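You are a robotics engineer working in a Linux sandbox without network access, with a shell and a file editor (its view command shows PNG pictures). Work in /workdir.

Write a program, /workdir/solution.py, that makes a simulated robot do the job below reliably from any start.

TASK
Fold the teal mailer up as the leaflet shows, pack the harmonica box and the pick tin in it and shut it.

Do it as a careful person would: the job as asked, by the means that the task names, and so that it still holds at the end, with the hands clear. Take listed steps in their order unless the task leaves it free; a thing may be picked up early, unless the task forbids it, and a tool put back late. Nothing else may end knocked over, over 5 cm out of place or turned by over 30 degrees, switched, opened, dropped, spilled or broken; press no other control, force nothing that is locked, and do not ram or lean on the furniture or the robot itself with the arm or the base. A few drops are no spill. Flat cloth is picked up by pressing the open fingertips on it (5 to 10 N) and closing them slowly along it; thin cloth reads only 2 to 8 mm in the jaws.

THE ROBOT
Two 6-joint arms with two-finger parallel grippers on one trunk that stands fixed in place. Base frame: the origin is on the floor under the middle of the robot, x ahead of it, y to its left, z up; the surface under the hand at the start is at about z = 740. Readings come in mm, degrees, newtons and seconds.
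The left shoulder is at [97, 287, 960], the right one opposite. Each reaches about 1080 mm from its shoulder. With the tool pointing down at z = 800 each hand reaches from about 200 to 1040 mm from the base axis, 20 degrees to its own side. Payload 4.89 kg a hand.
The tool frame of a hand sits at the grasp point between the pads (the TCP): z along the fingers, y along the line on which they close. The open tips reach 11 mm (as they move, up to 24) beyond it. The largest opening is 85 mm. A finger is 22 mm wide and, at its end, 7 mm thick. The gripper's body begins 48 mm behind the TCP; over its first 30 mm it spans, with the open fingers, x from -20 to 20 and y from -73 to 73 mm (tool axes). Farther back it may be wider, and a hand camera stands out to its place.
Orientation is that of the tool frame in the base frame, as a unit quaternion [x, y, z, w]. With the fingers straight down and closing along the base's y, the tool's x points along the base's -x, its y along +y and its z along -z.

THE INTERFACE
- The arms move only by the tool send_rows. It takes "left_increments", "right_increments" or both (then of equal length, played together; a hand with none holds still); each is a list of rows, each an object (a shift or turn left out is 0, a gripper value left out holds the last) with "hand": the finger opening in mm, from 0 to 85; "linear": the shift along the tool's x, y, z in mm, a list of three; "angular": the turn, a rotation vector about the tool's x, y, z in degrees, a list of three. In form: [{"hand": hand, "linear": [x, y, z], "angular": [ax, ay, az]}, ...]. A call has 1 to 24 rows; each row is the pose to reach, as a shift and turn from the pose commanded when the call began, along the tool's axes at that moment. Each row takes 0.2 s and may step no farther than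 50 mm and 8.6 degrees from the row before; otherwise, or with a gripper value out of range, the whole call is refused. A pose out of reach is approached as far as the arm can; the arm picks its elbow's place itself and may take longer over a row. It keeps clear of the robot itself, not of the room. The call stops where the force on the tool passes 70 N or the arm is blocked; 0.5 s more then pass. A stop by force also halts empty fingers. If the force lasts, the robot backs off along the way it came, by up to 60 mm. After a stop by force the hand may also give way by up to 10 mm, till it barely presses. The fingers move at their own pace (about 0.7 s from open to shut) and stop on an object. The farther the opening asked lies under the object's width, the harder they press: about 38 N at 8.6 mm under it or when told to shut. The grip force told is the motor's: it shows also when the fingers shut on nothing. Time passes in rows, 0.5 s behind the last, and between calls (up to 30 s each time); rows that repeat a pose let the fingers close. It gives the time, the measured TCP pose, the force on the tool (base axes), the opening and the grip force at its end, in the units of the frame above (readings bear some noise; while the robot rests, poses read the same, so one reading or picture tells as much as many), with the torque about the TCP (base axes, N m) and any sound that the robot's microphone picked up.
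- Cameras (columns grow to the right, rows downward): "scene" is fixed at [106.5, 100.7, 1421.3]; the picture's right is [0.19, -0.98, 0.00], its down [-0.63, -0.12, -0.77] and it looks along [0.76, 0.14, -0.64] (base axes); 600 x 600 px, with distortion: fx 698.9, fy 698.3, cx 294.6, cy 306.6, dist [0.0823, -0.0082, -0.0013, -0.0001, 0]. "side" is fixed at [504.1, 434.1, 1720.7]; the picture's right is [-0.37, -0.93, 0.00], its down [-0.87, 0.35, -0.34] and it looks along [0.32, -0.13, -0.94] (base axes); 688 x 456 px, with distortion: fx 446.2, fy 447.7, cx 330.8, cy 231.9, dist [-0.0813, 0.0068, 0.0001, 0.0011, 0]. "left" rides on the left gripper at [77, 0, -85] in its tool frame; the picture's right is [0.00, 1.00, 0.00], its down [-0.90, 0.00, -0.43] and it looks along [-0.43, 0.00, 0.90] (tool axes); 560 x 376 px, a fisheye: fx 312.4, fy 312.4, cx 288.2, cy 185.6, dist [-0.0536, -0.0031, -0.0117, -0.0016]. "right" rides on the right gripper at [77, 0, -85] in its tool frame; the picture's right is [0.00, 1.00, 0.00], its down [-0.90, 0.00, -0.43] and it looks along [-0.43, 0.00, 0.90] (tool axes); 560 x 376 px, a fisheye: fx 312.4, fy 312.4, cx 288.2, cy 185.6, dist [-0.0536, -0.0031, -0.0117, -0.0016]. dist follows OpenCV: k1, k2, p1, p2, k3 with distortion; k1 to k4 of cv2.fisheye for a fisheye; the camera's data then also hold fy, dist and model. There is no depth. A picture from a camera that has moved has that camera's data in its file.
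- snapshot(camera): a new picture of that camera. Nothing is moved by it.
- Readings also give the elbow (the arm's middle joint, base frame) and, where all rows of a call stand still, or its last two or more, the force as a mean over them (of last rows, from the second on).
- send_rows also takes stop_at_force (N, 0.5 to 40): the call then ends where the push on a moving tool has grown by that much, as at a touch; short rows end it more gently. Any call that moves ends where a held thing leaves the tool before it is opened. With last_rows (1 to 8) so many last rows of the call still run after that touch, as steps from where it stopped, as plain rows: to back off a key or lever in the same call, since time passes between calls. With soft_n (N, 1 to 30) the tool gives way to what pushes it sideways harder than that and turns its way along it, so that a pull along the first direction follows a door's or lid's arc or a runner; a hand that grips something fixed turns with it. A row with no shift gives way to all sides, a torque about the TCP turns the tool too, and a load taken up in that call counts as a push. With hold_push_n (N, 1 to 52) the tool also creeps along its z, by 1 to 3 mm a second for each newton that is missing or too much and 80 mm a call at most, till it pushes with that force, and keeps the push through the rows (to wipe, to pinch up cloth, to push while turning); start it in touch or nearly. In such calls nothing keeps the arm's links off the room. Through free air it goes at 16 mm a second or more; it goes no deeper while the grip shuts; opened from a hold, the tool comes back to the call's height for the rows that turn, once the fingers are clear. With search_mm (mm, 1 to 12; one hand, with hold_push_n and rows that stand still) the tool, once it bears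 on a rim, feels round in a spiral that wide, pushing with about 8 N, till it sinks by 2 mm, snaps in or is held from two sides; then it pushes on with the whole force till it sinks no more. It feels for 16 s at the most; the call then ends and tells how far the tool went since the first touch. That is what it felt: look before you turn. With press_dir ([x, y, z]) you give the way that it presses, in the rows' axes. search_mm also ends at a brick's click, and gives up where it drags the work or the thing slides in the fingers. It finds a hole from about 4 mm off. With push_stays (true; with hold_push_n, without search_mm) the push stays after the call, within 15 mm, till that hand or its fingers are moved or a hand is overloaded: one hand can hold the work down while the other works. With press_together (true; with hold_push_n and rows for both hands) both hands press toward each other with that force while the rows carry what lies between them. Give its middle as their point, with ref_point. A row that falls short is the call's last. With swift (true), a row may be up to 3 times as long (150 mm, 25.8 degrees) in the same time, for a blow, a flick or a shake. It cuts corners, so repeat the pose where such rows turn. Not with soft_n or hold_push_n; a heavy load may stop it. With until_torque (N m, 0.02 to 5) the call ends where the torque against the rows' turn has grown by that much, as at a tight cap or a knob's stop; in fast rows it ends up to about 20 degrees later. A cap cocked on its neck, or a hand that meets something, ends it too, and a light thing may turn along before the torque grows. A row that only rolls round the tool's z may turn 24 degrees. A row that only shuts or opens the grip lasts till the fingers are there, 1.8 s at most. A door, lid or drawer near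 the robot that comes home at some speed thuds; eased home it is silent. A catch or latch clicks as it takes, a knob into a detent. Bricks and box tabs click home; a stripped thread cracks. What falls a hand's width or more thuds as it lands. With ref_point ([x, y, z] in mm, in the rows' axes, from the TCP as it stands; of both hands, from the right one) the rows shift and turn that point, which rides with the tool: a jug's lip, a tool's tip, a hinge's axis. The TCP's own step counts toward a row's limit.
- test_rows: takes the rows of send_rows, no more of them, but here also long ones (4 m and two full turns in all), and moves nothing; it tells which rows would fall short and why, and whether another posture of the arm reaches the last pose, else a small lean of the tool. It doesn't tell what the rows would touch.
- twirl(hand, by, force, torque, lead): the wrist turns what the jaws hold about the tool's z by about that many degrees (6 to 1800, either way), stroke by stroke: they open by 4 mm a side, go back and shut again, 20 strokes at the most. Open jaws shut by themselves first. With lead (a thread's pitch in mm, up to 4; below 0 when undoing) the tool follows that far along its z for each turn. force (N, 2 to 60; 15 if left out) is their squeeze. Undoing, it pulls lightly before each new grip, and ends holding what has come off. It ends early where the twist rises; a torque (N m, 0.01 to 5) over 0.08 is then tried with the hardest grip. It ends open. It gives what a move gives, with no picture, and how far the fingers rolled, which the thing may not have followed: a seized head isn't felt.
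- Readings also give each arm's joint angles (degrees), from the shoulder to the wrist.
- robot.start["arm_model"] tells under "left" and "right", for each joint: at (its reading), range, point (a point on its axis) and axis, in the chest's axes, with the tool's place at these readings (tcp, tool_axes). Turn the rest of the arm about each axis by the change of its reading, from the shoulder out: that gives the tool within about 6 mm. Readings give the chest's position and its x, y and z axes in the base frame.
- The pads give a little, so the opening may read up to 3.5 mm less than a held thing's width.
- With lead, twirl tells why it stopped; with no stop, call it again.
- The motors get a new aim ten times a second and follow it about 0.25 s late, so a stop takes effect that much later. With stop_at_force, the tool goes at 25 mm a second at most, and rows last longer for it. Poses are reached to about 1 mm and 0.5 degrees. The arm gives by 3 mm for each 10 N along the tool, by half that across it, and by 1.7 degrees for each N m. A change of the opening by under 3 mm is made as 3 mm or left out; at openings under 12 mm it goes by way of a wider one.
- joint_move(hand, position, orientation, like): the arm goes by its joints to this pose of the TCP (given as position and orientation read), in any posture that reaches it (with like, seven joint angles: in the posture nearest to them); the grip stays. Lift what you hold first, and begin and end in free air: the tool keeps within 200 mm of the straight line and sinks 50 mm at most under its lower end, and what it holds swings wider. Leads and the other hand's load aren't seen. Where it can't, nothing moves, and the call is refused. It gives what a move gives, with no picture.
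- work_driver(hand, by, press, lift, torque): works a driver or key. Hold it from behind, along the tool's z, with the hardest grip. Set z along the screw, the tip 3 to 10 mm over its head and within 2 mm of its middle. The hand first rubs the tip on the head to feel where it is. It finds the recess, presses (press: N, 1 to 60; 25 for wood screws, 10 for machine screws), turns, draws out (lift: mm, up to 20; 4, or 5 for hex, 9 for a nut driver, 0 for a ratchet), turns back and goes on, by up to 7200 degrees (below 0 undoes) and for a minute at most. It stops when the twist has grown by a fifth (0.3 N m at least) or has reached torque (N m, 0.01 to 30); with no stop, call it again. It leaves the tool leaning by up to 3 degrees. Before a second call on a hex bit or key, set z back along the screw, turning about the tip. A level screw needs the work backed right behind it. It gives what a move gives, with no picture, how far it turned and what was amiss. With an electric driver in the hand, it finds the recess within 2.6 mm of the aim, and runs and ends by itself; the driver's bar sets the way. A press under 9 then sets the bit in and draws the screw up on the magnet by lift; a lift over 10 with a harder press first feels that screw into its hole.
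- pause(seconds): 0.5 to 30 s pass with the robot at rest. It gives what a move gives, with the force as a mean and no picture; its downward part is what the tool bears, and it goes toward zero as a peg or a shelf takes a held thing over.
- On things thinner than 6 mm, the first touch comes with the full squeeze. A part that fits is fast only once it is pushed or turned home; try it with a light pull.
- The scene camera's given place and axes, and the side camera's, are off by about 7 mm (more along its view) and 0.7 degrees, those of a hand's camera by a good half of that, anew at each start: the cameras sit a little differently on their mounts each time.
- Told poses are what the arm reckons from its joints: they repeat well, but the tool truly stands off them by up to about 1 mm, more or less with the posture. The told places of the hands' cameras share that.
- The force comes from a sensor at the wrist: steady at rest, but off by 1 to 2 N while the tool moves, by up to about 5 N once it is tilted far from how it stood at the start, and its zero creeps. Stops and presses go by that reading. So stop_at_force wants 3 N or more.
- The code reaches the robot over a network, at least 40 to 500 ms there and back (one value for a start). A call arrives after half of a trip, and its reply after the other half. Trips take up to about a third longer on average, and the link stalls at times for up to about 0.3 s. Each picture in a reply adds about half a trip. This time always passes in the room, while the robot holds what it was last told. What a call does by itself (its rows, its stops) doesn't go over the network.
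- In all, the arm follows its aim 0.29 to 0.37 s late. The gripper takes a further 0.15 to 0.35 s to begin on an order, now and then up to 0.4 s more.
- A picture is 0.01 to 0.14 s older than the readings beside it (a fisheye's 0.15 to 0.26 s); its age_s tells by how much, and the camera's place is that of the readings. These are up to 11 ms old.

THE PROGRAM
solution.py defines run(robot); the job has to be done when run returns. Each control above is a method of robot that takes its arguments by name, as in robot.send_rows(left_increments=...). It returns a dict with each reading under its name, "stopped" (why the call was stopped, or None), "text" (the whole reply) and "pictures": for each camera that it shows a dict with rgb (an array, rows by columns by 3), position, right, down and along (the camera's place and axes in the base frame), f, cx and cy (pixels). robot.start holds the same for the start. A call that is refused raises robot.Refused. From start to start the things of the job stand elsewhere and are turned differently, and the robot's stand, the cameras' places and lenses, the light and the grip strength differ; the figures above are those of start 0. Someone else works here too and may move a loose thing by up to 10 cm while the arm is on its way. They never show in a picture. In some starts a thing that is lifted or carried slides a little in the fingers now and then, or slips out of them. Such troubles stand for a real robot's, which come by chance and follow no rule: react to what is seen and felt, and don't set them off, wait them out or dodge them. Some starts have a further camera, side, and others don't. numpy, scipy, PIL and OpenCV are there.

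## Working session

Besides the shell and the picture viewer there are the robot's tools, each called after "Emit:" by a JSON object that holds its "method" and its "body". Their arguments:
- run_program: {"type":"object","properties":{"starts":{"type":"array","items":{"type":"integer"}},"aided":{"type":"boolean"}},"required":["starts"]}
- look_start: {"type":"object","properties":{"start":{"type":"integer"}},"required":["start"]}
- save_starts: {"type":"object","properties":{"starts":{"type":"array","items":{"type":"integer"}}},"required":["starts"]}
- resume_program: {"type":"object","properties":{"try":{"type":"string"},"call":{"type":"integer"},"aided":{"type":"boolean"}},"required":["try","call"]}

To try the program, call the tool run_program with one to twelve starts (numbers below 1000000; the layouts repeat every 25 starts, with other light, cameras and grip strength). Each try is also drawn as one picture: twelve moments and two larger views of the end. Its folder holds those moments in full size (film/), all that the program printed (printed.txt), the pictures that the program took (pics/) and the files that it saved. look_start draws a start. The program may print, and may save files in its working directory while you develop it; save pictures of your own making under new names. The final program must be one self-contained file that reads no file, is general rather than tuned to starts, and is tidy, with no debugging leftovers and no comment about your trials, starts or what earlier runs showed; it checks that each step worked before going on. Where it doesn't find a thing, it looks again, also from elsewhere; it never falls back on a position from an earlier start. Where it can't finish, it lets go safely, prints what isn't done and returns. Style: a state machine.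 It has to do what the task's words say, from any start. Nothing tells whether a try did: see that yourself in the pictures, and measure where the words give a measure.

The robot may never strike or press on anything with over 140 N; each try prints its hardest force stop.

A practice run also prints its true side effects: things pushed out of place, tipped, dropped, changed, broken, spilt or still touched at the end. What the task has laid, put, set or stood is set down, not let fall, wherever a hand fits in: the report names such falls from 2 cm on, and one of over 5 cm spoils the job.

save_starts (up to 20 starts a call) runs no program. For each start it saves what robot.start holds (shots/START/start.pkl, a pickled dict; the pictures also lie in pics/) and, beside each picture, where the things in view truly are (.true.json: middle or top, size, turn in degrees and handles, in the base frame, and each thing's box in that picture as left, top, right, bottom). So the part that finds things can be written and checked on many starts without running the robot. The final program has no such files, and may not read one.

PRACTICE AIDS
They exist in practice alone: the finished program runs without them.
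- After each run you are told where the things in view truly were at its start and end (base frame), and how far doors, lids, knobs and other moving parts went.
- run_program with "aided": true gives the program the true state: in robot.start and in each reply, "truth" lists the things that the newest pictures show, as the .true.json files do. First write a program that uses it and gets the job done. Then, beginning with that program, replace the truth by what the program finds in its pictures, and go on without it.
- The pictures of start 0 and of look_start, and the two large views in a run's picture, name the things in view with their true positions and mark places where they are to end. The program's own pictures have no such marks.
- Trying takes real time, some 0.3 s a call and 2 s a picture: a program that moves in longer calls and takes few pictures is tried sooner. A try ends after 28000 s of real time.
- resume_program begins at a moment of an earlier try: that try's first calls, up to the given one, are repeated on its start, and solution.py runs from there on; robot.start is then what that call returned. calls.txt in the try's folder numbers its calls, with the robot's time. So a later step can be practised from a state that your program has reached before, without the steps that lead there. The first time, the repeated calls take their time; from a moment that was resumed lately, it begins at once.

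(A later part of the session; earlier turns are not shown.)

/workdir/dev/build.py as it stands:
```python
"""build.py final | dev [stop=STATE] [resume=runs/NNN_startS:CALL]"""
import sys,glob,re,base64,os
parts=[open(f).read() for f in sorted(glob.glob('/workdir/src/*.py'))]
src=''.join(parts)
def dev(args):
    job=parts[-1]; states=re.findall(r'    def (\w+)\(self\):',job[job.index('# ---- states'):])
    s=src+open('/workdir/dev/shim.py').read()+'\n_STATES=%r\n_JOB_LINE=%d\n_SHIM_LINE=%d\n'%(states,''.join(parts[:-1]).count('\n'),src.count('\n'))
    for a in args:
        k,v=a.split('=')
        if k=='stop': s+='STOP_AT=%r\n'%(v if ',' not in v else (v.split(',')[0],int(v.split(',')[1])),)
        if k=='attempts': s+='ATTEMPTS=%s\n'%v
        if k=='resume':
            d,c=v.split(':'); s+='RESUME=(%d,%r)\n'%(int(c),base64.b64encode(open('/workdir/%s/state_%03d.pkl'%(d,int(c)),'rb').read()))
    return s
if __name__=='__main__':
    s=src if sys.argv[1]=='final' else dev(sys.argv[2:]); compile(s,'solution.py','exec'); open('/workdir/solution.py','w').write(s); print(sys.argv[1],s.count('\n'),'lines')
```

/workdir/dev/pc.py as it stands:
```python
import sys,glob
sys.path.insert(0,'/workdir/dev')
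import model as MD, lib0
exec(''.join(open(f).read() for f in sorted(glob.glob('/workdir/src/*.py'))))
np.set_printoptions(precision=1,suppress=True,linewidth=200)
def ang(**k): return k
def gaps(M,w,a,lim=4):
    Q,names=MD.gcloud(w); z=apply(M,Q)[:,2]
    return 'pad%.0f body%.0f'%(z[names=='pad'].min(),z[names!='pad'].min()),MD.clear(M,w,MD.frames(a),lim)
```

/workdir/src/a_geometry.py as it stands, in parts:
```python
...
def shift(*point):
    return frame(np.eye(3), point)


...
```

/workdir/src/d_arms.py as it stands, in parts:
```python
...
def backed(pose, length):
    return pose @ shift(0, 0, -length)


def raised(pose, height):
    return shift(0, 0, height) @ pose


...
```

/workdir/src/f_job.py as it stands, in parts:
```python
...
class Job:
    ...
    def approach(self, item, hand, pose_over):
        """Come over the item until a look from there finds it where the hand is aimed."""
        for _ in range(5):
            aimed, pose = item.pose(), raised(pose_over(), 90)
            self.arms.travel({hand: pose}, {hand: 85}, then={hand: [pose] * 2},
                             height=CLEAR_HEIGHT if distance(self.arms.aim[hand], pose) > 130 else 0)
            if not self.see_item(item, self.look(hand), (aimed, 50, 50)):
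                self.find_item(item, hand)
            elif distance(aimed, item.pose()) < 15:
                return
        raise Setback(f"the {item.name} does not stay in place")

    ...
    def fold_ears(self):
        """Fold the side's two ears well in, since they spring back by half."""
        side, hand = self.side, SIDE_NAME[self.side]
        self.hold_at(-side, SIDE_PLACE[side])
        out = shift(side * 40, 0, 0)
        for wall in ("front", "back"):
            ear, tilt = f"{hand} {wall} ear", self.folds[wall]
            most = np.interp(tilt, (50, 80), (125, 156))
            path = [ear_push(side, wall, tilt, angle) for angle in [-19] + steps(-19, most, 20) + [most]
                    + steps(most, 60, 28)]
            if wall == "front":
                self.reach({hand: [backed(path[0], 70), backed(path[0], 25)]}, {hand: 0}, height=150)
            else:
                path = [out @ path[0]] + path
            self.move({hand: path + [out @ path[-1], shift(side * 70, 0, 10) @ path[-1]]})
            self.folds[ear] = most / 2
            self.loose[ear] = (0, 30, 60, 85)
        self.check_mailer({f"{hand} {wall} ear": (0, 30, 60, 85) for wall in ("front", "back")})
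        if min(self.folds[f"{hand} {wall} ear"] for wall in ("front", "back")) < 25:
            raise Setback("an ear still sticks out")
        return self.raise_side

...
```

```bash
cd /workdir; cat > dev/ed.py <<'E'
def rep(p,a,b):
    import glob
    p=glob.glob('/workdir/src/%s*.py'%p)[0] if len(p)==1 else p
    s=open(p).read(); assert s.count(a)==1,(a,s.count(a)); open(p,'w').write(s.replace(a,b))
def between(p,a,b,new):
    import glob
    p=glob.glob('/workdir/src/%s*.py'%p)[0] if len(p)==1 else p
    s=open(p).read(); assert s.count(a)==1,(a,s.count(a)); i=s.index(a); j=s.index(b,i+1); open(p,'w').write(s[:i]+new+s[j:])
E
python3 - <<'E'
exec(open('/workdir/dev/ed.py').read())
rep('f','shift(side * 70, 0, 10) @ path[-1]','shift(side * 70, -30, 10) @ path[-1]')
rep('f','raised(pose_over(), 90)','backed(pose_over(), 95)')
E
python3 dev/mk.py 15,21; python3 dev/build.py dev attempts=2
```

```text
The mailer is packed and shut.
start 15 edge 213 clock 304 calls 113
fold_ears:336                              t 90 n19 h 126 right LEAF 5
The mailer is packed and shut.
start 21 edge 213 clock 300 calls 113
fold_ears:325>hold_at:159                  t 71 n24 h 190 left JUMP 23
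fold_ears:336                              t 84 n19 h 126 right LEAF 5
dev 1336 lines
```

Emit:
{"method": "run_program", "body": {"starts": [2,13,17,21], "aided": true}}

```text
start 2: the program ran to its end; ended at 201 s after 127 calls; force stops 0; side effects: none; picture: runs/024_start2/film.png
truly, at the start (base frame, mm): teal mailer middle [767.0, 331.0, 741.0], turned -128.0 degrees; harmonica box middle [1040.0, 521.0, 750.0], turned 9.0 degrees; teal mailer inside top [770.0, 329.0, 743.0], turned -128.0 degrees; pick tin middle [592.0, 90.0, 748.0], turned 23.0 degrees; yellow patch plug middle [654.0, -68.0, 747.0], turned -43.0 degrees; yellow patch plug middle [682.0, -96.0, 747.0], turned -43.0 degrees; yellow patch lead middle [581.0, -169.0, 743.0]; blue patch plug middle [710.0, -124.0, 747.0], turned -43.0 degrees; teal mailer right inner wall middle [655.0, 189.0, 741.0], turned to -0.0 degrees (shut 90.0, open 0.0); blue patch plug middle [739.0, -152.0, 747.0], turned -43.0 degrees; blue patch lead middle [637.0, -225.0, 743.0]; teal mailer right wall top middle [676.0, 215.0, 741.0], turned to -0.0 degrees (shut 90.0, open 0.0); purple patch plug middle [767.0, -181.0, 747.0], turned -43.0 degrees; teal mailer right outer wall middle [697.0, 242.0, 741.0], turned to -0.0 degrees (shut 90.0, open 0.0); teal mailer right front ear middle [647.0, 299.0, 741.0], turned to -0.0 degrees (shut 90.0, open 0.0); teal mailer right back ear middle [764.0, 207.0, 741.0], turned to 0.0 degrees (shut 90.0, open 0.0)
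truly, at the end (base frame, mm): teal mailer middle [605.0, 124.0, 741.0], turned -84.0 degrees; harmonica box middle [1040.0, 521.0, 750.0], turned 9.0 degrees; teal mailer inside top [609.0, 125.0, 743.0], turned -84.0 degrees; pick tin middle [475.0, -79.0, 748.0], turned 70.0 degrees; teal mailer tuck flap middle [638.0, 128.0, 916.0], turned to 1.4 degrees (shut 90.0, open 0.0); teal mailer left lid wing middle [638.0, 222.0, 845.0], turned to -1.4 degrees (shut 90.0, open 0.0); teal mailer right lid wing middle [659.0, 36.0, 845.0], turned to -1.4 degrees (shut 90.0, open 0.0); teal mailer lid middle [647.0, 129.0, 846.0], turned to 10.3 degrees (shut 90.0, open 0.0); teal mailer right wall top middle [614.0, 44.0, 803.0], turned to 82.0 degrees (shut 90.0, open 0.0); teal mailer right front ear middle [588.0, 42.0, 771.0], turned to 89.4 degrees (shut 90.0, open 0.0); teal mailer right inner wall middle [613.0, 48.0, 774.0], turned to 97.3 degrees (shut 90.0, open 0.0); teal mailer left inner wall middle [585.0, 297.0, 769.0], turned to -0.6 degrees (shut 90.0, open 0.0); teal mailer right outer wall middle [614.0, 41.0, 772.0], turned to 89.6 degrees (shut 90.0, open 0.0); teal mailer left front ear middle [569.0, 206.0, 771.0], turned to 74.1 degrees (shut 90.0, open 0.0); teal mailer right back ear middle [641.0, 48.0, 771.0], turned to 89.3 degrees (shut 90.0, open 0.0); teal mailer left back ear middle [623.0, 213.0, 771.0], turned to 71.9 degrees (shut 90.0, open 0.0)
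truly, parts that move: teal mailer right inner wall turns from 90 (shut) to 0 (open) degrees: -0 at the start, -0 to 110.2 on the way, 97.3 at the end; teal mailer right wall top turns from 90 (shut) to 0 (open) degrees: -0 at the start, -0 to 99.8 on the way, 82 at the end; teal mailer right outer wall turns from 90 (shut) to 0 (open) degrees: -0 at the start, -0 to 90.4 on the way, 89.6 at the end; teal mailer right front ear turns from 90 (shut) to 0 (open) degrees: -0 at the start, -0 to 90 on the way, 89.4 at the end; teal mailer right back ear turns from 90 (shut) to 0 (open) degrees: 0 at the start, 0 to 89.9 on the way, 89.3 at the end; teal mailer back wall turns from 90 (shut) to 0 (open) degrees: -0 at the start, -0 to 88.1 on the way, 87.2 at the end; teal mailer left back ear turns from 90 (shut) to 0 (open) degrees: 0 at the start, 0 to 71.9 on the way, 71.9 at the end; teal mailer lid turns from 90 (shut) to 0 (open) degrees: -0 at the start, -0.3 to 11.4 on the way, 10.3 at the end
raise side: the side wall is not up
raise side: the side wall is not up
Not done: folding the mailer, packing the pick tin, packing the harmonica box, shutting the lid
t=201 f=90 b=87 l=10 t=1 lfe=74 lbe=72 lw=-1 lo=7 lt=27 li=-1 rfe=89 rbe=89 rw=-1 ro=90 rt=82 ri=97

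start 13: the program ran to its end; ended at 319 s after 152 calls; force stops 0; side effects: none; picture: runs/024_start13/film.png
truly, at the start (base frame, mm): teal mailer middle [740.0, 275.0, 741.0], turned 97.0 degrees; harmonica box middle [997.0, 579.0, 750.0], turned 18.0 degrees; teal mailer inside top [736.0, 275.0, 743.0], turned 97.0 degrees; pick tin middle [571.0, 52.0, 748.0], turned -13.0 degrees; yellow patch plug middle [654.0, -68.0, 747.0], turned -43.0 degrees; yellow patch plug middle [682.0, -96.0, 747.0], turned -43.0 degrees; yellow patch lead middle [581.0, -169.0, 743.0]; blue patch plug middle [710.0, -124.0, 747.0], turned -43.0 degrees; teal mailer right lid wing middle [581.0, 351.0, 741.0], turned to 0.0 degrees (shut 90.0, open 0.0); blue patch plug middle [739.0, -152.0, 747.0], turned -43.0 degrees; blue patch lead middle [637.0, -225.0, 743.0]; teal mailer right back ear middle [655.0, 365.0, 741.0], turned to 0.0 degrees (shut 90.0, open 0.0); teal mailer tuck flap middle [521.0, 249.0, 741.0], turned to -0.0 degrees (shut 90.0, open 0.0); purple patch plug middle [767.0, -181.0, 747.0], turned -43.0 degrees; teal mailer lid middle [591.0, 257.0, 741.0], turned to -0.0 degrees (shut 90.0, open 0.0); teal mailer left lid wing middle [603.0, 164.0, 741.0], turned to 0.0 degrees (shut 90.0, open 0.0)
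truly, at the end (base frame, mm): teal mailer middle [608.0, 125.0, 741.0], turned -82.0 degrees; harmonica box middle [997.0, 579.0, 750.0], turned 18.0 degrees; teal mailer inside top [611.0, 126.0, 743.0], turned -82.0 degrees; pick tin middle [477.0, -79.0, 748.0], turned 70.0 degrees; teal mailer tuck flap middle [649.0, 131.0, 917.0], turned to 1.3 degrees (shut 90.0, open 0.0); teal mailer left lid wing middle [631.0, 221.0, 845.0], turned to 25.9 degrees (shut 90.0, open 0.0); teal mailer right lid wing middle [667.0, 39.0, 846.0], turned to -1.2 degrees (shut 90.0, open 0.0); teal mailer lid middle [653.0, 132.0, 846.0], turned to 5.7 degrees (shut 90.0, open 0.0); teal mailer right wall top middle [619.0, 46.0, 803.0], turned to 81.8 degrees (shut 90.0, open 0.0); teal mailer right front ear middle [593.0, 42.0, 771.0], turned to 89.4 degrees (shut 90.0, open 0.0); teal mailer right inner wall middle [618.0, 50.0, 774.0], turned to 97.5 degrees (shut 90.0, open 0.0); teal mailer right outer wall middle [619.0, 43.0, 772.0], turned to 89.6 degrees (shut 90.0, open 0.0); teal mailer left inner wall middle [582.0, 300.0, 763.0], turned to -0.8 degrees (shut 90.0, open 0.0); teal mailer left front ear middle [568.0, 207.0, 771.0], turned to 70.8 degrees (shut 90.0, open 0.0); teal mailer right back ear middle [646.0, 50.0, 771.0], turned to 89.3 degrees (shut 90.0, open 0.0); teal mailer front wall middle [562.0, 119.0, 772.0], turned to 89.6 degrees (shut 90.0, open 0.0)
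truly, parts that move: teal mailer right lid wing turns from 90 (shut) to 0 (open) degrees: 0 at the start, -1.2 to 0.2 on the way, -1.2 at the end; teal mailer right back ear turns from 90 (shut) to 0 (open) degrees: 0 at the start, 0 to 89.9 on the way, 89.3 at the end; teal mailer tuck flap turns from 90 (shut) to 0 (open) degrees: -0 at the start, -0 to 1.5 on the way, 1.3 at the end; teal mailer lid turns from 90 (shut) to 0 (open) degrees: -0 at the start, -0.3 to 10.8 on the way, 5.7 at the end; teal mailer left lid wing turns from 90 (shut) to 0 (open) degrees: 0 at the start, 0 to 25.9 on the way, 25.9 at the end; teal mailer back wall turns from 90 (shut) to 0 (open) degrees: -0 at the start, -0.1 to 87.8 on the way, 87.1 at the end; teal mailer left back ear turns from 90 (shut) to 0 (open) degrees: 0 at the start, 0 to 66.6 on the way, 66.6 at the end; teal mailer front wall turns from 90 (shut) to 0 (open) degrees: 0 at the start, -0.1 to 89.8 on the way, 89.6 at the end
raise side: the side wall is not up
raise side: the side wall is not up
Not done: folding the mailer, packing the pick tin, packing the harmonica box, shutting the lid
t=318 f=90 b=87 l=6 t=1 lfe=71 lbe=67 lw=26 lo=4 lt=26 li=-1 rfe=89 rbe=89 rw=-1 ro=90 rt=82 ri=98

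start 17: the program ran to its end; ended at 222 s after 124 calls; force stops 0; side effects: none; picture: runs/024_start17/film.png
truly, at the start (base frame, mm): teal mailer middle [777.0, 398.0, 741.0], turned -167.0 degrees; harmonica box middle [1035.0, 610.0, 750.0], turned 70.0 degrees; teal mailer inside top [778.0, 394.0, 743.0], turned -167.0 degrees; pick tin middle [552.0, 113.0, 748.0], turned -86.0 degrees; yellow patch plug middle [654.0, 3.0, 747.0], turned -43.0 degrees; yellow patch lead middle [581.0, -98.0, 743.0]; teal mailer right inner wall middle [601.0, 357.0, 741.0], turned to -0.0 degrees (shut 90.0, open 0.0); yellow patch plug middle [682.0, -25.0, 747.0], turned -43.0 degrees; teal mailer right front ear middle [663.0, 448.0, 741.0], turned to -0.0 degrees (shut 90.0, open 0.0); blue patch plug middle [710.0, -53.0, 747.0], turned -43.0 degrees; teal mailer right wall top middle [633.0, 365.0, 741.0], turned to -0.0 degrees (shut 90.0, open 0.0); blue patch lead middle [637.0, -155.0, 743.0]; blue patch plug middle [739.0, -82.0, 747.0], turned -43.0 degrees; teal mailer right outer wall middle [666.0, 372.0, 741.0], turned to -0.0 degrees (shut 90.0, open 0.0); purple patch plug middle [767.0, -110.0, 747.0], turned -43.0 degrees; purple patch lead middle [694.0, -212.0, 743.0]
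truly, at the end (base frame, mm): teal mailer middle [654.0, 218.0, 769.0], turned -82.0 degrees; harmonica box middle [1035.0, 610.0, 750.0], turned 70.0 degrees; teal mailer inside top [658.0, 219.0, 768.0], turned -82.0 degrees; pick tin middle [440.0, -44.0, 748.0], turned 70.0 degrees; teal mailer left front ear middle [599.0, 311.0, 825.0], turned to 0.1 degrees (shut 90.0, open 0.0); teal mailer front wall middle [613.0, 213.0, 826.0], turned to 42.6 degrees (shut 90.0, open 0.0); teal mailer left outer wall middle [639.0, 331.0, 769.0], turned to 0.1 degrees (shut 90.0, open 0.0); teal mailer left wall top middle [634.0, 365.0, 770.0], turned to 0.1 degrees (shut 90.0, open 0.0); teal mailer left inner wall middle [629.0, 398.0, 770.0], turned to 0.0 degrees (shut 90.0, open 0.0); teal mailer right front ear middle [643.0, 130.0, 828.0], turned to 73.8 degrees (shut 90.0, open 0.0); teal mailer right inner wall middle [708.0, 118.0, 822.0], turned to 57.6 degrees (shut 90.0, open 0.0); teal mailer right wall top middle [698.0, 94.0, 804.0], turned to 40.6 degrees (shut 90.0, open 0.0); teal mailer right outer wall middle [681.0, 115.0, 785.0], turned to 42.2 degrees (shut 90.0, open 0.0); teal mailer left back ear middle [705.0, 326.0, 742.0], turned to 0.1 degrees (shut 90.0, open 0.0); teal mailer back wall middle [721.0, 228.0, 742.0], turned to 36.9 degrees (shut 90.0, open 0.0); teal mailer right back ear middle [732.0, 135.0, 756.0], turned to 48.4 degrees (shut 90.0, open 0.0)
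truly, parts that move: teal mailer right inner wall turns from 90 (shut) to 0 (open) degrees: -0 at the start, -0 to 110.9 on the way, 57.6 at the end; teal mailer right front ear turns from 90 (shut) to 0 (open) degrees: -0 at the start, -0 to 90 on the way, 73.8 at the end; teal mailer right wall top turns from 90 (shut) to 0 (open) degrees: -0 at the start, -0 to 76.8 on the way, 40.6 at the end; teal mailer right outer wall turns from 90 (shut) to 0 (open) degrees: -0 at the start, -0 to 90.4 on the way, 42.2 at the end; teal mailer back wall turns from 90 (shut) to 0 (open) degrees: -0 at the start, -0 to 57.2 on the way, 36.9 at the end; teal mailer left back ear turns from 90 (shut) to 0 (open) degrees: 0 at the start, 0 to 0.1 on the way, 0.1 at the end; teal mailer right back ear turns from 90 (shut) to 0 (open) degrees: 0 at the start, 0 to 89.9 on the way, 48.4 at the end; teal mailer lid turns from 90 (shut) to 0 (open) degrees: -0 at the start, -0.4 to 0.6 on the way, -0.4 at the end
lock side: the tab has not clicked
raise side: the side wall is not up
raise side: the left hand's grip reads 0.0 mm
Not done: folding the mailer, packing the pick tin, packing the harmonica box, shutting the lid
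t=221 f=43 b=37 l=-0 t=0 lfe=0 lbe=0 lw=0 lo=0 lt=0 li=0 rfe=74 rbe=48 rw=-1 ro=42 rt=41 ri=58

start 21: the program ran to its end; ended at 291 s after 177 calls; force stops 0; side effects: none; picture: runs/024_start21/film.png
truly, at the start (base frame, mm): teal mailer middle [784.0, 333.0, 741.0], turned -107.0 degrees; harmonica box middle [1096.0, 529.0, 750.0], turned -146.0 degrees; teal mailer inside top [788.0, 332.0, 743.0], turned -107.0 degrees; pick tin middle [592.0, 83.0, 748.0], turned -152.0 degrees; yellow patch plug middle [689.0, -103.0, 747.0], turned -43.0 degrees; yellow patch plug middle [717.0, -131.0, 747.0], turned -43.0 degrees; yellow patch lead middle [616.0, -205.0, 743.0]; blue patch plug middle [746.0, -159.0, 747.0], turned -43.0 degrees; teal mailer right inner wall middle [731.0, 160.0, 741.0], turned to -0.0 degrees (shut 90.0, open 0.0); teal mailer left front ear middle [742.0, 450.0, 741.0], turned to -0.0 degrees (shut 90.0, open 0.0); teal mailer right wall top middle [741.0, 192.0, 741.0], turned to -0.0 degrees (shut 90.0, open 0.0); blue patch plug middle [774.0, -188.0, 747.0], turned -43.0 degrees; blue patch lead middle [673.0, -261.0, 743.0]; teal mailer right front ear middle [684.0, 260.0, 741.0], turned to -0.0 degrees (shut 90.0, open 0.0); teal mailer right outer wall middle [751.0, 224.0, 741.0], turned to -0.0 degrees (shut 90.0, open 0.0); teal mailer front wall middle [712.0, 355.0, 741.0], turned to 0.0 degrees (shut 90.0, open 0.0)
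truly, at the end (base frame, mm): teal mailer middle [643.0, 90.0, 741.0], turned -81.0 degrees; harmonica box middle [1096.0, 529.0, 750.0], turned -146.0 degrees; teal mailer inside top [647.0, 90.0, 743.0], turned -81.0 degrees; pick tin middle [510.0, -114.0, 748.0], turned -110.0 degrees; teal mailer tuck flap middle [674.0, 94.0, 916.0], turned to 1.4 degrees (shut 90.0, open 0.0); teal mailer left lid wing middle [670.0, 189.0, 845.0], turned to 0.0 degrees (shut 90.0, open 0.0); teal mailer right lid wing middle [699.0, 3.0, 845.0], turned to -0.0 degrees (shut 90.0, open 0.0); teal mailer lid middle [685.0, 96.0, 846.0], turned to 11.5 degrees (shut 90.0, open 0.0); teal mailer right wall top middle [655.0, 10.0, 803.0], turned to 82.8 degrees (shut 90.0, open 0.0); teal mailer right front ear middle [629.0, 6.0, 771.0], turned to 89.4 degrees (shut 90.0, open 0.0); teal mailer right inner wall middle [655.0, 14.0, 774.0], turned to 96.4 degrees (shut 90.0, open 0.0); teal mailer right outer wall middle [656.0, 7.0, 772.0], turned to 89.6 degrees (shut 90.0, open 0.0); teal mailer left inner wall middle [617.0, 263.0, 765.0], turned to -1.0 degrees (shut 90.0, open 0.0); teal mailer left front ear middle [604.0, 170.0, 771.0], turned to 74.0 degrees (shut 90.0, open 0.0); teal mailer right back ear middle [682.0, 14.0, 771.0], turned to 89.3 degrees (shut 90.0, open 0.0); teal mailer left back ear middle [658.0, 179.0, 771.0], turned to 70.0 degrees (shut 90.0, open 0.0)
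truly, parts that move: teal mailer right inner wall turns from 90 (shut) to 0 (open) degrees: -0 at the start, -0 to 110.1 on the way, 96.4 at the end; teal mailer left front ear turns from 90 (shut) to 0 (open) degrees: -0 at the start, -0 to 74 on the way, 74 at the end; teal mailer right wall top turns from 90 (shut) to 0 (open) degrees: -0 at the start, -0 to 99.8 on the way, 82.8 at the end; teal mailer right front ear turns from 90 (shut) to 0 (open) degrees: -0 at the start, -0 to 90 on the way, 89.4 at the end; teal mailer right outer wall turns from 90 (shut) to 0 (open) degrees: -0 at the start, -0 to 90.4 on the way, 89.6 at the end; teal mailer front wall turns from 90 (shut) to 0 (open) degrees: 0 at the start, -0.2 to 89.9 on the way, 89.3 at the end; teal mailer back wall turns from 90 (shut) to 0 (open) degrees: -0 at the start, -0 to 88.2 on the way, 87.1 at the end; teal mailer right back ear turns from 90 (shut) to 0 (open) degrees: 0 at the start, 0 to 89.9 on the way, 89.3 at the end
lock side: the doubled wall reads 14.7 mm
raise side: the left hand's grip reads 0.0 mm
raise side: the side wall is not up
raise side: the side wall is not up
Not done: folding the mailer, packing the pick tin, packing the harmonica box, shutting the lid
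t=291 f=89 b=87 l=12 t=1 lfe=74 lbe=70 lw=0 lo=4 lt=25 li=-1 rfe=89 rbe=89 rw=-0 ro=90 rt=83 ri=96
```

```bash
cd /workdir; cut -c1-175 runs/024_start2/log.txt | sed 's/  */ /g'
```

```text
== survey side 1 call 0
4 t4 survey:246 box[ 0. -0. 1.] y0 t0 L[ 0. -0. -0.] R[ 1. -0. 0.] w85.2/85.2 
7 t9 survey:246 box[ 0. -0. 1.] y0 t0 L[0. 0. 0.] R[-0. 0. -0.] w85.2/85.2 
== park_tin side 1 call 9
 see pick tin True ['0.90', '0.98'] err[-1.1 -0.2 8. ] y0.5 t0
12 t15 pick:204>approach:188 box[ 0. -0. 1.] y0 t0 L[-0. -1. 1.] R[-0. -1. 0.] w85.2/85.2 
 see pick tin True ['0.99'] err[-0.2 -0.4 8. ] y0.3 t0
14 t17 park_tin:259>pick:206 box[ 0. -0. 1.] y0 t0 L[ 0. -0. 0.] R[ 0. -0. 0.] w85.2/65.3 
15 t19 park_tin:259>pick:207 box[ 0. -0. 1.] y0 t0 L[0. 0. 0.] R[ 0. -0. 1.] w85.2/38.9 
16 t21 park_tin:262 box[ 0. -0. 1.] y0 t0 L[-0. -1. -1.] R[-0. -0. 1.] w85.2/38.9 
17 t23 park_tin:263 box[ 0. -0. 1.] y0 t0 L[-0. -0. -1.] R[ 0. -0. 0.] w85.2/59.3 
== lay_at_edge side 1 call 17
18 t27 find_mailer:89>hover:64 box[ 0. -0. 1.] y0 t0 L[-0. -1. -1.] R[ 0. -0. -1.] w85.2/85.2 
 see lay_at_edge:271>find_mailer:90 True 0.99 err[ 0.5 -0.1] y0.1 moved 0.2 0.1s
22 t31 lay_at_edge:280>drag:213 box[ 0. -0. 1.] y0 t0 L[ 0. 0. -0.] R[ 0. -0. -0.] w0.0/85.2 
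23 t36 lay_at_edge:280>drag:221 box[ 195. -114. 2.] y6 t0 L[ 0. 0. -1.] R[ 0. -0. 0.] w0.0/85.2 
24 t39 find_mailer:89>hover:64 box[-11. 5. 2.] y6 t0 L[-0. 0. -0.] R[-0. -0. -0.] w85.2/85.2 
 see lay_at_edge:271>find_mailer:90 True 1.00 err[ 0.3 -0.5] y0.5 moved 12.2 0.1s
28 t43 lay_at_edge:288>drag:213 box[ 0. -0. 2.] y1 t0 L[0. 0. 0.] R[-0. -0. 0.] w0.0/0.0 
29 t47 lay_at_edge:288>drag:221 box[ 7. -3. 2.] y-9 t0 L[ 1. 0. -1.] R[-0. -0. -0.] w0.0/0.0 
30 t50 find_mailer:89>hover:64 box[-3. 2. 2.] y1 t0 L[-0. 0. 0.] R[ 0. -1. -0.] w84.7/85.2 
 see lay_at_edge:271>find_mailer:90 True 1.00 err[ 0.4 -0.5] y0.5 moved 4.0 0.1s
== crease_back side 1 call 33
34 t55 crease_back:297 box[ 0. -0. 2.] y0 t0 L[ 3. -1. 0.] R[-2. 1. 1.] w29.5/85.2 
 see crease_back:300>check_mailer:97 True 0.99 err[ 0.4 -0.1] y0.4 moved 0.3 0.1s
38 t57 crease_back:303 box[ 0. -0. 2.] y0 t0 L[ 2. -1. -0.] R[-1. 1. 1.] w29.5/0.0 
39 t59 crease_back:304>pinch_front:143 box[ 0. -0. 2.] y0 t0 L[ 2. -1. 0.] R[-2. 1. 1.] w3.1/0.0 
40 t60 crease_back:310 box[ 0. -0. 2.] y0 t0 L[ 2. -1. 0.] R[-0. -0. 12.] w3.1/0.0 
41 t66 crease_back:311 box[ 1. 22. 40.] y0 t57 L[-2. -2. 3.] R[ 0. 2. 12.] w2.9/0.0 b=57 
42 t68 crease_back:313 box[ 1. 23. 40.] y-1 t56 L[ 1. 1. -0.] R[-2. 0. 0.] w2.9/0.0 b=55 
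43 t71 crease_back:314 box[1. 1. 2.] y0 t0 L[ 2. -1. 1.] R[-1. 0. 0.] w2.9/0.0 b=40 
 see crease_back:316>check_mailer:97 True 1.00 err[0.3 0.6] y0.7 moved 0.7 b=40/40 0.2s
== fold_ears side 1 call 46
47 t77 fold_ears:325>hold_at:159 box[ 1. 64. 2.] y50 t0 L[ 0. -0. 3.] R[-2. 1. 0.] w3.1/0.0 f=90 b=39 
 see hold_at:162>check_mailer:97 True 0.99 err[ 0. -0.6] y0.1 moved 0.3 b=39/39 0.4s
51 t82 fold_ears:333 box[0. 0. 2.] y0 t0 L[ 2. -0. 4.] R[-0. 2. 1.] w3.1/0.0 f=90 b=39 
52 t86 fold_ears:336 box[ 0. -1. 2.] y0 t0 L[ 1. -1. 4.] R[-0. 2. 1.] w3.1/0.0 f=90 b=39 rfe=75 
53 t90 fold_ears:336 box[ 0. -1. 1.] y0 t0 L[-1. -2. 4.] R[-1. 2. 1.] w2.9/0.0 f=90 rfe=75 rbe=45 
 see fold_ears:339>check_mailer:97 True 0.98 err[0.5 0.3] y-0.1 moved 1.0 rfe=77/75 rbe=61/45 0.3s
== raise_side side 1 call 56
57 t93 raise_side:355 box[2. 1. 2.] y-0 t0 L[-0. -2. 0.] R[-1. 2. 0.] w2.9/0.0 f=48 rfe=75 
58 t97 raise_side:356 box[1. 1. 2.] y-0 t0 L[-0. -1. 4.] R[1. 2. 0.] w3.1/0.0 f=60 b=36 rfe=86 rbe=85 ro=85 rt=9 ri=8 
59 t98 raise_side:361 box[-0. 1. 1.] y-0 t0 L[-0. -0. 3.] R[0. 1. 1.] w3.1/0.0 f=89 b=36 rfe=89 rbe=86 ro=86 rt=7 ri=6 
 see raise_side:364>check_mailer:97 True 0.97 err[ 0.9 -2.3] y-0.3 moved 3.9 ro=87/86 0.3s
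== lock_side side 1 call 62
63 t101 lock_side:375 box[ 1. -2. 1.] y-0 t0 L[-1. -0. 4.] R[1. 2. 0.] w3.1/56.4 f=89 b=36 rfe=90 rbe=90 ro=90 rt=15 ri=12 
64 t103 lock_side:376 box[ 1. -2. 1.] y-0 t0 L[ 1. -1. 3.] R[-1. -1. 1.] w3.1/56.9 f=89 b=36 rfe=90 rbe=90 ro=90 rt=100 ri=42 
65 t104 lock_side:379 box[ 1. -2. 2.] y-0 t0 L[1. 0. 1.] R[-1. -2. 1.] w3.1/30.5 f=89 b=36 rfe=90 rbe=90 ro=90 rt=99 ri=53 
66 t106 lock_side:379 box[ 2. -2. 2.] y-0 t0 L[ 2. -1. 3.] R[-4. 0. -0.] w3.1/22.8 f=89 b=36 rfe=89 rbe=89 ro=89 rt=96 ri=66 
67 t107 lock_side:379 box[ 1. -2. 2.] y-0 t0 L[-0. -3. 6.] R[2. 1. 3.] w3.1/9.1 f=89 b=36 rfe=89 rbe=89 ro=90 rt=70 ri=110 
68 t108 lock_side:382 box[ 1. -2. 1.] y-0 t0 L[ 1. -1. 3.] R[-0. 0. -0.] w3.1/20.4 f=89 b=36 rfe=89 rbe=89 ro=90 rt=78 ri=101 
69 t109 lock_side:383 box[ 1. -2. 1.] y-0 t0 L[ 0. -1. 3.] R[-0. -1. -0.] w3.1/20.4 f=89 b=36 rfe=89 rbe=89 ro=90 rt=79 ri=100 
70 t111 lock_side:384 box[ 2. -2. 1.] y-0 t0 L[ 0. -2. 4.] R[-0. 0. 0.] w3.1/0.0 f=89 b=36 rfe=89 rbe=89 ro=90 rt=80 ri=99 
71 t112 lock_side:386 box[ 2. -2. 2.] y-0 t0 L[ 2. -1. 3.] R[-0. 0. -0.] w3.1/0.0 f=89 b=36 rfe=89 rbe=89 ro=90 rt=82 ri=98 click 
72 t114 lock_side:393 box[ 2. -2. 2.] y-0 t0 L[-1. -2. 3.] R[-1. -0. 0.] w3.1/0.0 f=90 b=36 rfe=89 rbe=89 ro=90 rt=82 ri=97 
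== raise_back side 1 call 72
73 t117 raise_back:398>hold_at:159 box[-24. -31. 2.] y-47 t0 L[-1. -1. 4.] R[-1. -0. -0.] w2.9/0.0 f=90 b=36 rfe=89 ro=90 rt=82 ri=97 
 see hold_at:162>check_mailer:97 True 0.99 err[ 1. -0.1] y0.3 moved 4.1 b=35/36 0.3s
77 t121 raise_back:400 box[ 1. -0. 2.] y0 t0 L[2. 1. 4.] R[-1. 1. 1.] w2.9/0.0 f=90 b=36 rfe=89 ri=97 
78 t127 raise_back:401 box[ 1. -0. 1.] y0 t0 L[ 0. -0. 4.] R[-2. 1. 1.] w2.9/0.0 f=90 b=88 l=11 rfe=89 rt=82 ri=97 
79 t128 raise_back:401 box[ 1. -0. 2.] y0 t0 L[ 1. -0. 4.] R[-2. 1. 1.] w2.9/0.0 f=90 b=88 l=11 rfe=89 rt=82 ri=97 
 see raise_back:404>check_mailer:97 True 0.98 err[2.3 1.3] y0.5 moved 1.9 b=88/88 l=10/11 t=3/0 0.2s
== change_hands side 1 call 82
83 t131 change_hands:412 box[2. 1. 2.] y1 t0 L[ 2. -0. 4.] R[-0. -1. -0.] w2.9/0.0 f=90 b=88 l=11 rfe=89 ro=90 rt=82 ri=97 
84 t134 change_hands:413>hold_at:159 box[51. 94. 2.] y48 t0 L[1. 0. 0.] R[-1. -0. -0.] w2.9/0.0 f=90 b=88 l=11 rfe=89 ro=90 rt=82 ri=97 
 see hold_at:162>check_mailer:97 True 0.98 err[0.4 0.4] y0.1 moved 2.1 b=88/88 0.4s
88 t140 change_hands:415 box[ 0. -1. 2.] y0 t0 L[ 0. -1. 4.] R[-0. 1. 0.] w2.9/24.7 f=90 b=88 l=11 rfe=89 rbe=89 ro=90 rt=82 ri=97 
89 t142 change_hands:416>pinch_front:143 box[ 1. -1. 2.] y0 t0 L[ 0. -2. 4.] R[-0. 2. 0.] w3.1/2.9 f=90 b=88 l=11 rfe=89 rbe=89 ro=90 rt=82 ri=97 
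90 t143 change_hands:417 box[ 1. -1. 2.] y0 t0 L[ 0. -0. -0.] R[-0. 1. 0.] w24.7/2.9 f=90 b=88 l=11 rfe=89 rbe=89 ro=90 rt=82 ri=97 
91 t144 change_hands:418 box[ 0. -1. 2.] y0 t0 L[ 0. -1. -1.] R[-0. 1. -0.] w24.7/2.9 f=90 b=88 l=11 rfe=89 rbe=89 ro=90 rt=82 ri=97 
 see change_hands:419>check_mailer:97 True 0.99 err[0.8 0.3] y0.7 moved 1.0 0.1s
== fold_ears side -1 call 94
95 t149 fold_ears:333 box[1. 0. 2.] y1 t0 L[ 1. -1. -0.] R[-1. 1. 0.] w0.0/2.9 f=90 b=88 l=11 rfe=89 rbe=89 ro=90 rt=82 ri=97 
96 t153 fold_ears:336 box[1. 0. 2.] y1 t0 L[ 1. -1. -0.] R[-0. 1. 0.] w0.0/2.9 f=90 b=88 l=11 rfe=89 rbe=89 ro=90 rt=82 ri=97 
97 t158 fold_ears:336 box[1. 1. 2.] y1 t0 L[ 1. -1. -0.] R[-1. 1. 0.] w0.0/2.9 f=90 b=88 l=10 lbe=72 rfe=89 rbe=89 ro=90 rt=82 ri=97 
 see fold_ears:339>check_mailer:97 True 0.99 err[0.6 0.4] y-0.0 moved 0.9 lfe=78/0 lbe=78/72 0.2s
== raise_side side -1 call 100
101 t160 raise_side:355 box[1. 0. 2.] y-0 t0 L[ 1. -1. 0.] R[-1. 1. 0.] w0.0/2.9 f=90 b=88 l=10 lfe=74 rfe=89 rbe=89 ro=90 rt=82 ri=97 
102 t163 raise_side:356 box[1. 0. 2.] y-0 t0 L[ 1. -2. -0.] R[-1. 1. 0.] w0.0/2.9 f=89 b=87 l=10 lfe=74 lbe=72 lo=6 rfe=89 rbe=89 ro=90 rt=82 ri=97 
103 t164 raise_side:361 box[1. 0. 2.] y-0 t0 L[-0. -1. -1.] R[-1. 1. 1.] w0.0/2.9 f=89 b=87 l=10 lfe=74 lbe=72 lo=6 rfe=89 rbe=89 ro=90 rt=82 ri=97 
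 see raise_side:364>check_mailer:97 True 0.97 err[ 1.1 -0.6] y0.2 moved 1.2 lo=12/6 0.4s
!! SETBACK the side wall is not up
107 t166 let_go:173 box[ 1. -1. 2.] y0 t0 L[-0. -1. -1.] R[-1. 1. 0.] w19.9/2.9 f=89 b=87 l=10 lfe=74 lbe=72 lo=6 rfe=89 rbe=89 ro=90 rt=82 ri=97 
108 t167 let_go:173 box[ 1. -1. 1.] y0 t0 L[-0. -1. -0.] R[-1. 1. 0.] w19.9/22.8 f=89 b=87 l=10 lfe=74 lbe=72 lo=6 rfe=89 rbe=89 ro=90 rt=82 ri=97 
109 t169 let_go:180 box[ 1. -1. 1.] y0 t0 L[ 1. -1. -1.] R[-1. 1. 0.] w19.9/22.8 f=89 b=87 l=10 lfe=74 lbe=72 rfe=89 rbe=89 ro=90 rt=82 ri=97 
110 t171 let_go:180 box[ 1. -1. 1.] y0 t0 L[ 1. -1. -1.] R[-1. 1. -0.] w19.9/22.8 l=10 lfe=74 lbe=72 rfe=89 rbe=89 ro=90 rt=82 ri=97 
== raise_side side -1 call 110
111 t176 find_mailer:89>hover:64 box[ 1. -1. 1.] y0 t0 L[ 0. 0. -0.] R[-1. -0. -0.] w85.2/85.2 l=10 lfe=74 lbe=72 rbe=89 ro=90 rt=82 ri=97 
 see hold_at:151>find_mailer:90 True 0.99 err[0.2 0.1] y0.4 moved 1.2 b=87/87 lfe=88/74 lbe=88/72 lo=11/6 0.5s
115 t182 raise_side:348>hold_at:153 box[0. 0. 1.] y0 t0 L[-0. -1. -1.] R[-0. 1. 0.] w85.2/36.0 f=89 b=87 l=10 lfe=74 lbe=72 rfe=89 rbe=89 ro=90 rt=82 ri=97 
116 t184 hold_at:154>pinch_front:143 box[0. 0. 2.] y0 t0 L[ 0. -1. -1.] R[-1. 1. 1.] w85.2/3.1 f=90 b=87 l=10 lfe=74 lbe=72 rfe=89 rbe=89 ro=90 rt=82 ri=97 
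117 t188 raise_side:350 box[ 1. -0. 2.] y-1 t0 L[ 1. -1. 1.] R[-1. 1. 1.] w0.0/2.9 f=90 b=87 l=10 lfe=74 rfe=89 rbe=89 ro=90 rt=82 ri=97 
118 t189 raise_side:355 box[ 1. -0. 2.] y-1 t0 L[ 1. -1. -0.] R[-1. 1. 1.] w0.0/2.9 f=90 b=87 l=10 lfe=74 lt=27 rfe=89 rbe=89 ro=90 rt=82 ri=97 
119 t192 raise_side:356 box[ 1. -0. 2.] y-1 t0 L[ 1. -0. -0.] R[-1. 1. 1.] w0.0/2.9 f=89 b=87 l=10 lfe=74 lbe=72 lo=7 rfe=89 rbe=89 ro=90 rt=82 ri=97 
120 t194 raise_side:361 box[ 1. -0. 2.] y-1 t0 L[ 1. -1. 0.] R[-1. 1. 1.] w0.0/2.9 f=90 b=87 l=10 lfe=74 lbe=72 lo=7 rfe=89 rbe=89 ro=90 rt=82 ri=97 
 see raise_side:364>check_mailer:97 True 0.97 err[0.9 0. ] y-0.2 moved 0.3 lo=13/7 0.4s
!! SETBACK the side wall is not up
124 t196 let_go:173 box[1. 0. 2.] y-0 t0 L[ 1. -0. 0.] R[-1. 1. 1.] w19.9/2.9 f=90 b=87 l=10 lfe=74 lbe=72 lo=7 rfe=89 rbe=89 ro=90 rt=82 ri=97 
125 t197 let_go:173 box[1. 0. 1.] y-0 t0 L[ 1. -1. 0.] R[-1. 1. 0.] w19.9/22.8 f=90 b=87 l=10 lfe=74 lbe=72 lo=7 rfe=89 rbe=89 ro=90 rt=82 ri=97 
126 t199 let_go:180 box[1. 0. 1.] y-0 t0 L[ 1. -1. -1.] R[-1. 1. 0.] w19.9/22.8 f=90 b=87 l=10 lfe=74 lbe=72 rfe=89 rbe=89 ro=90 rt=82 ri=97 
127 t201 let_go:180 box[1. 0. 1.] y-0 t0 L[ 0. -0. -0.] R[-1. 1. 0.] w19.9/22.8 l=10 lfe=74 lbe=72 rfe=89 rbe=89 ro=90 rt=82 ri=97 
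```

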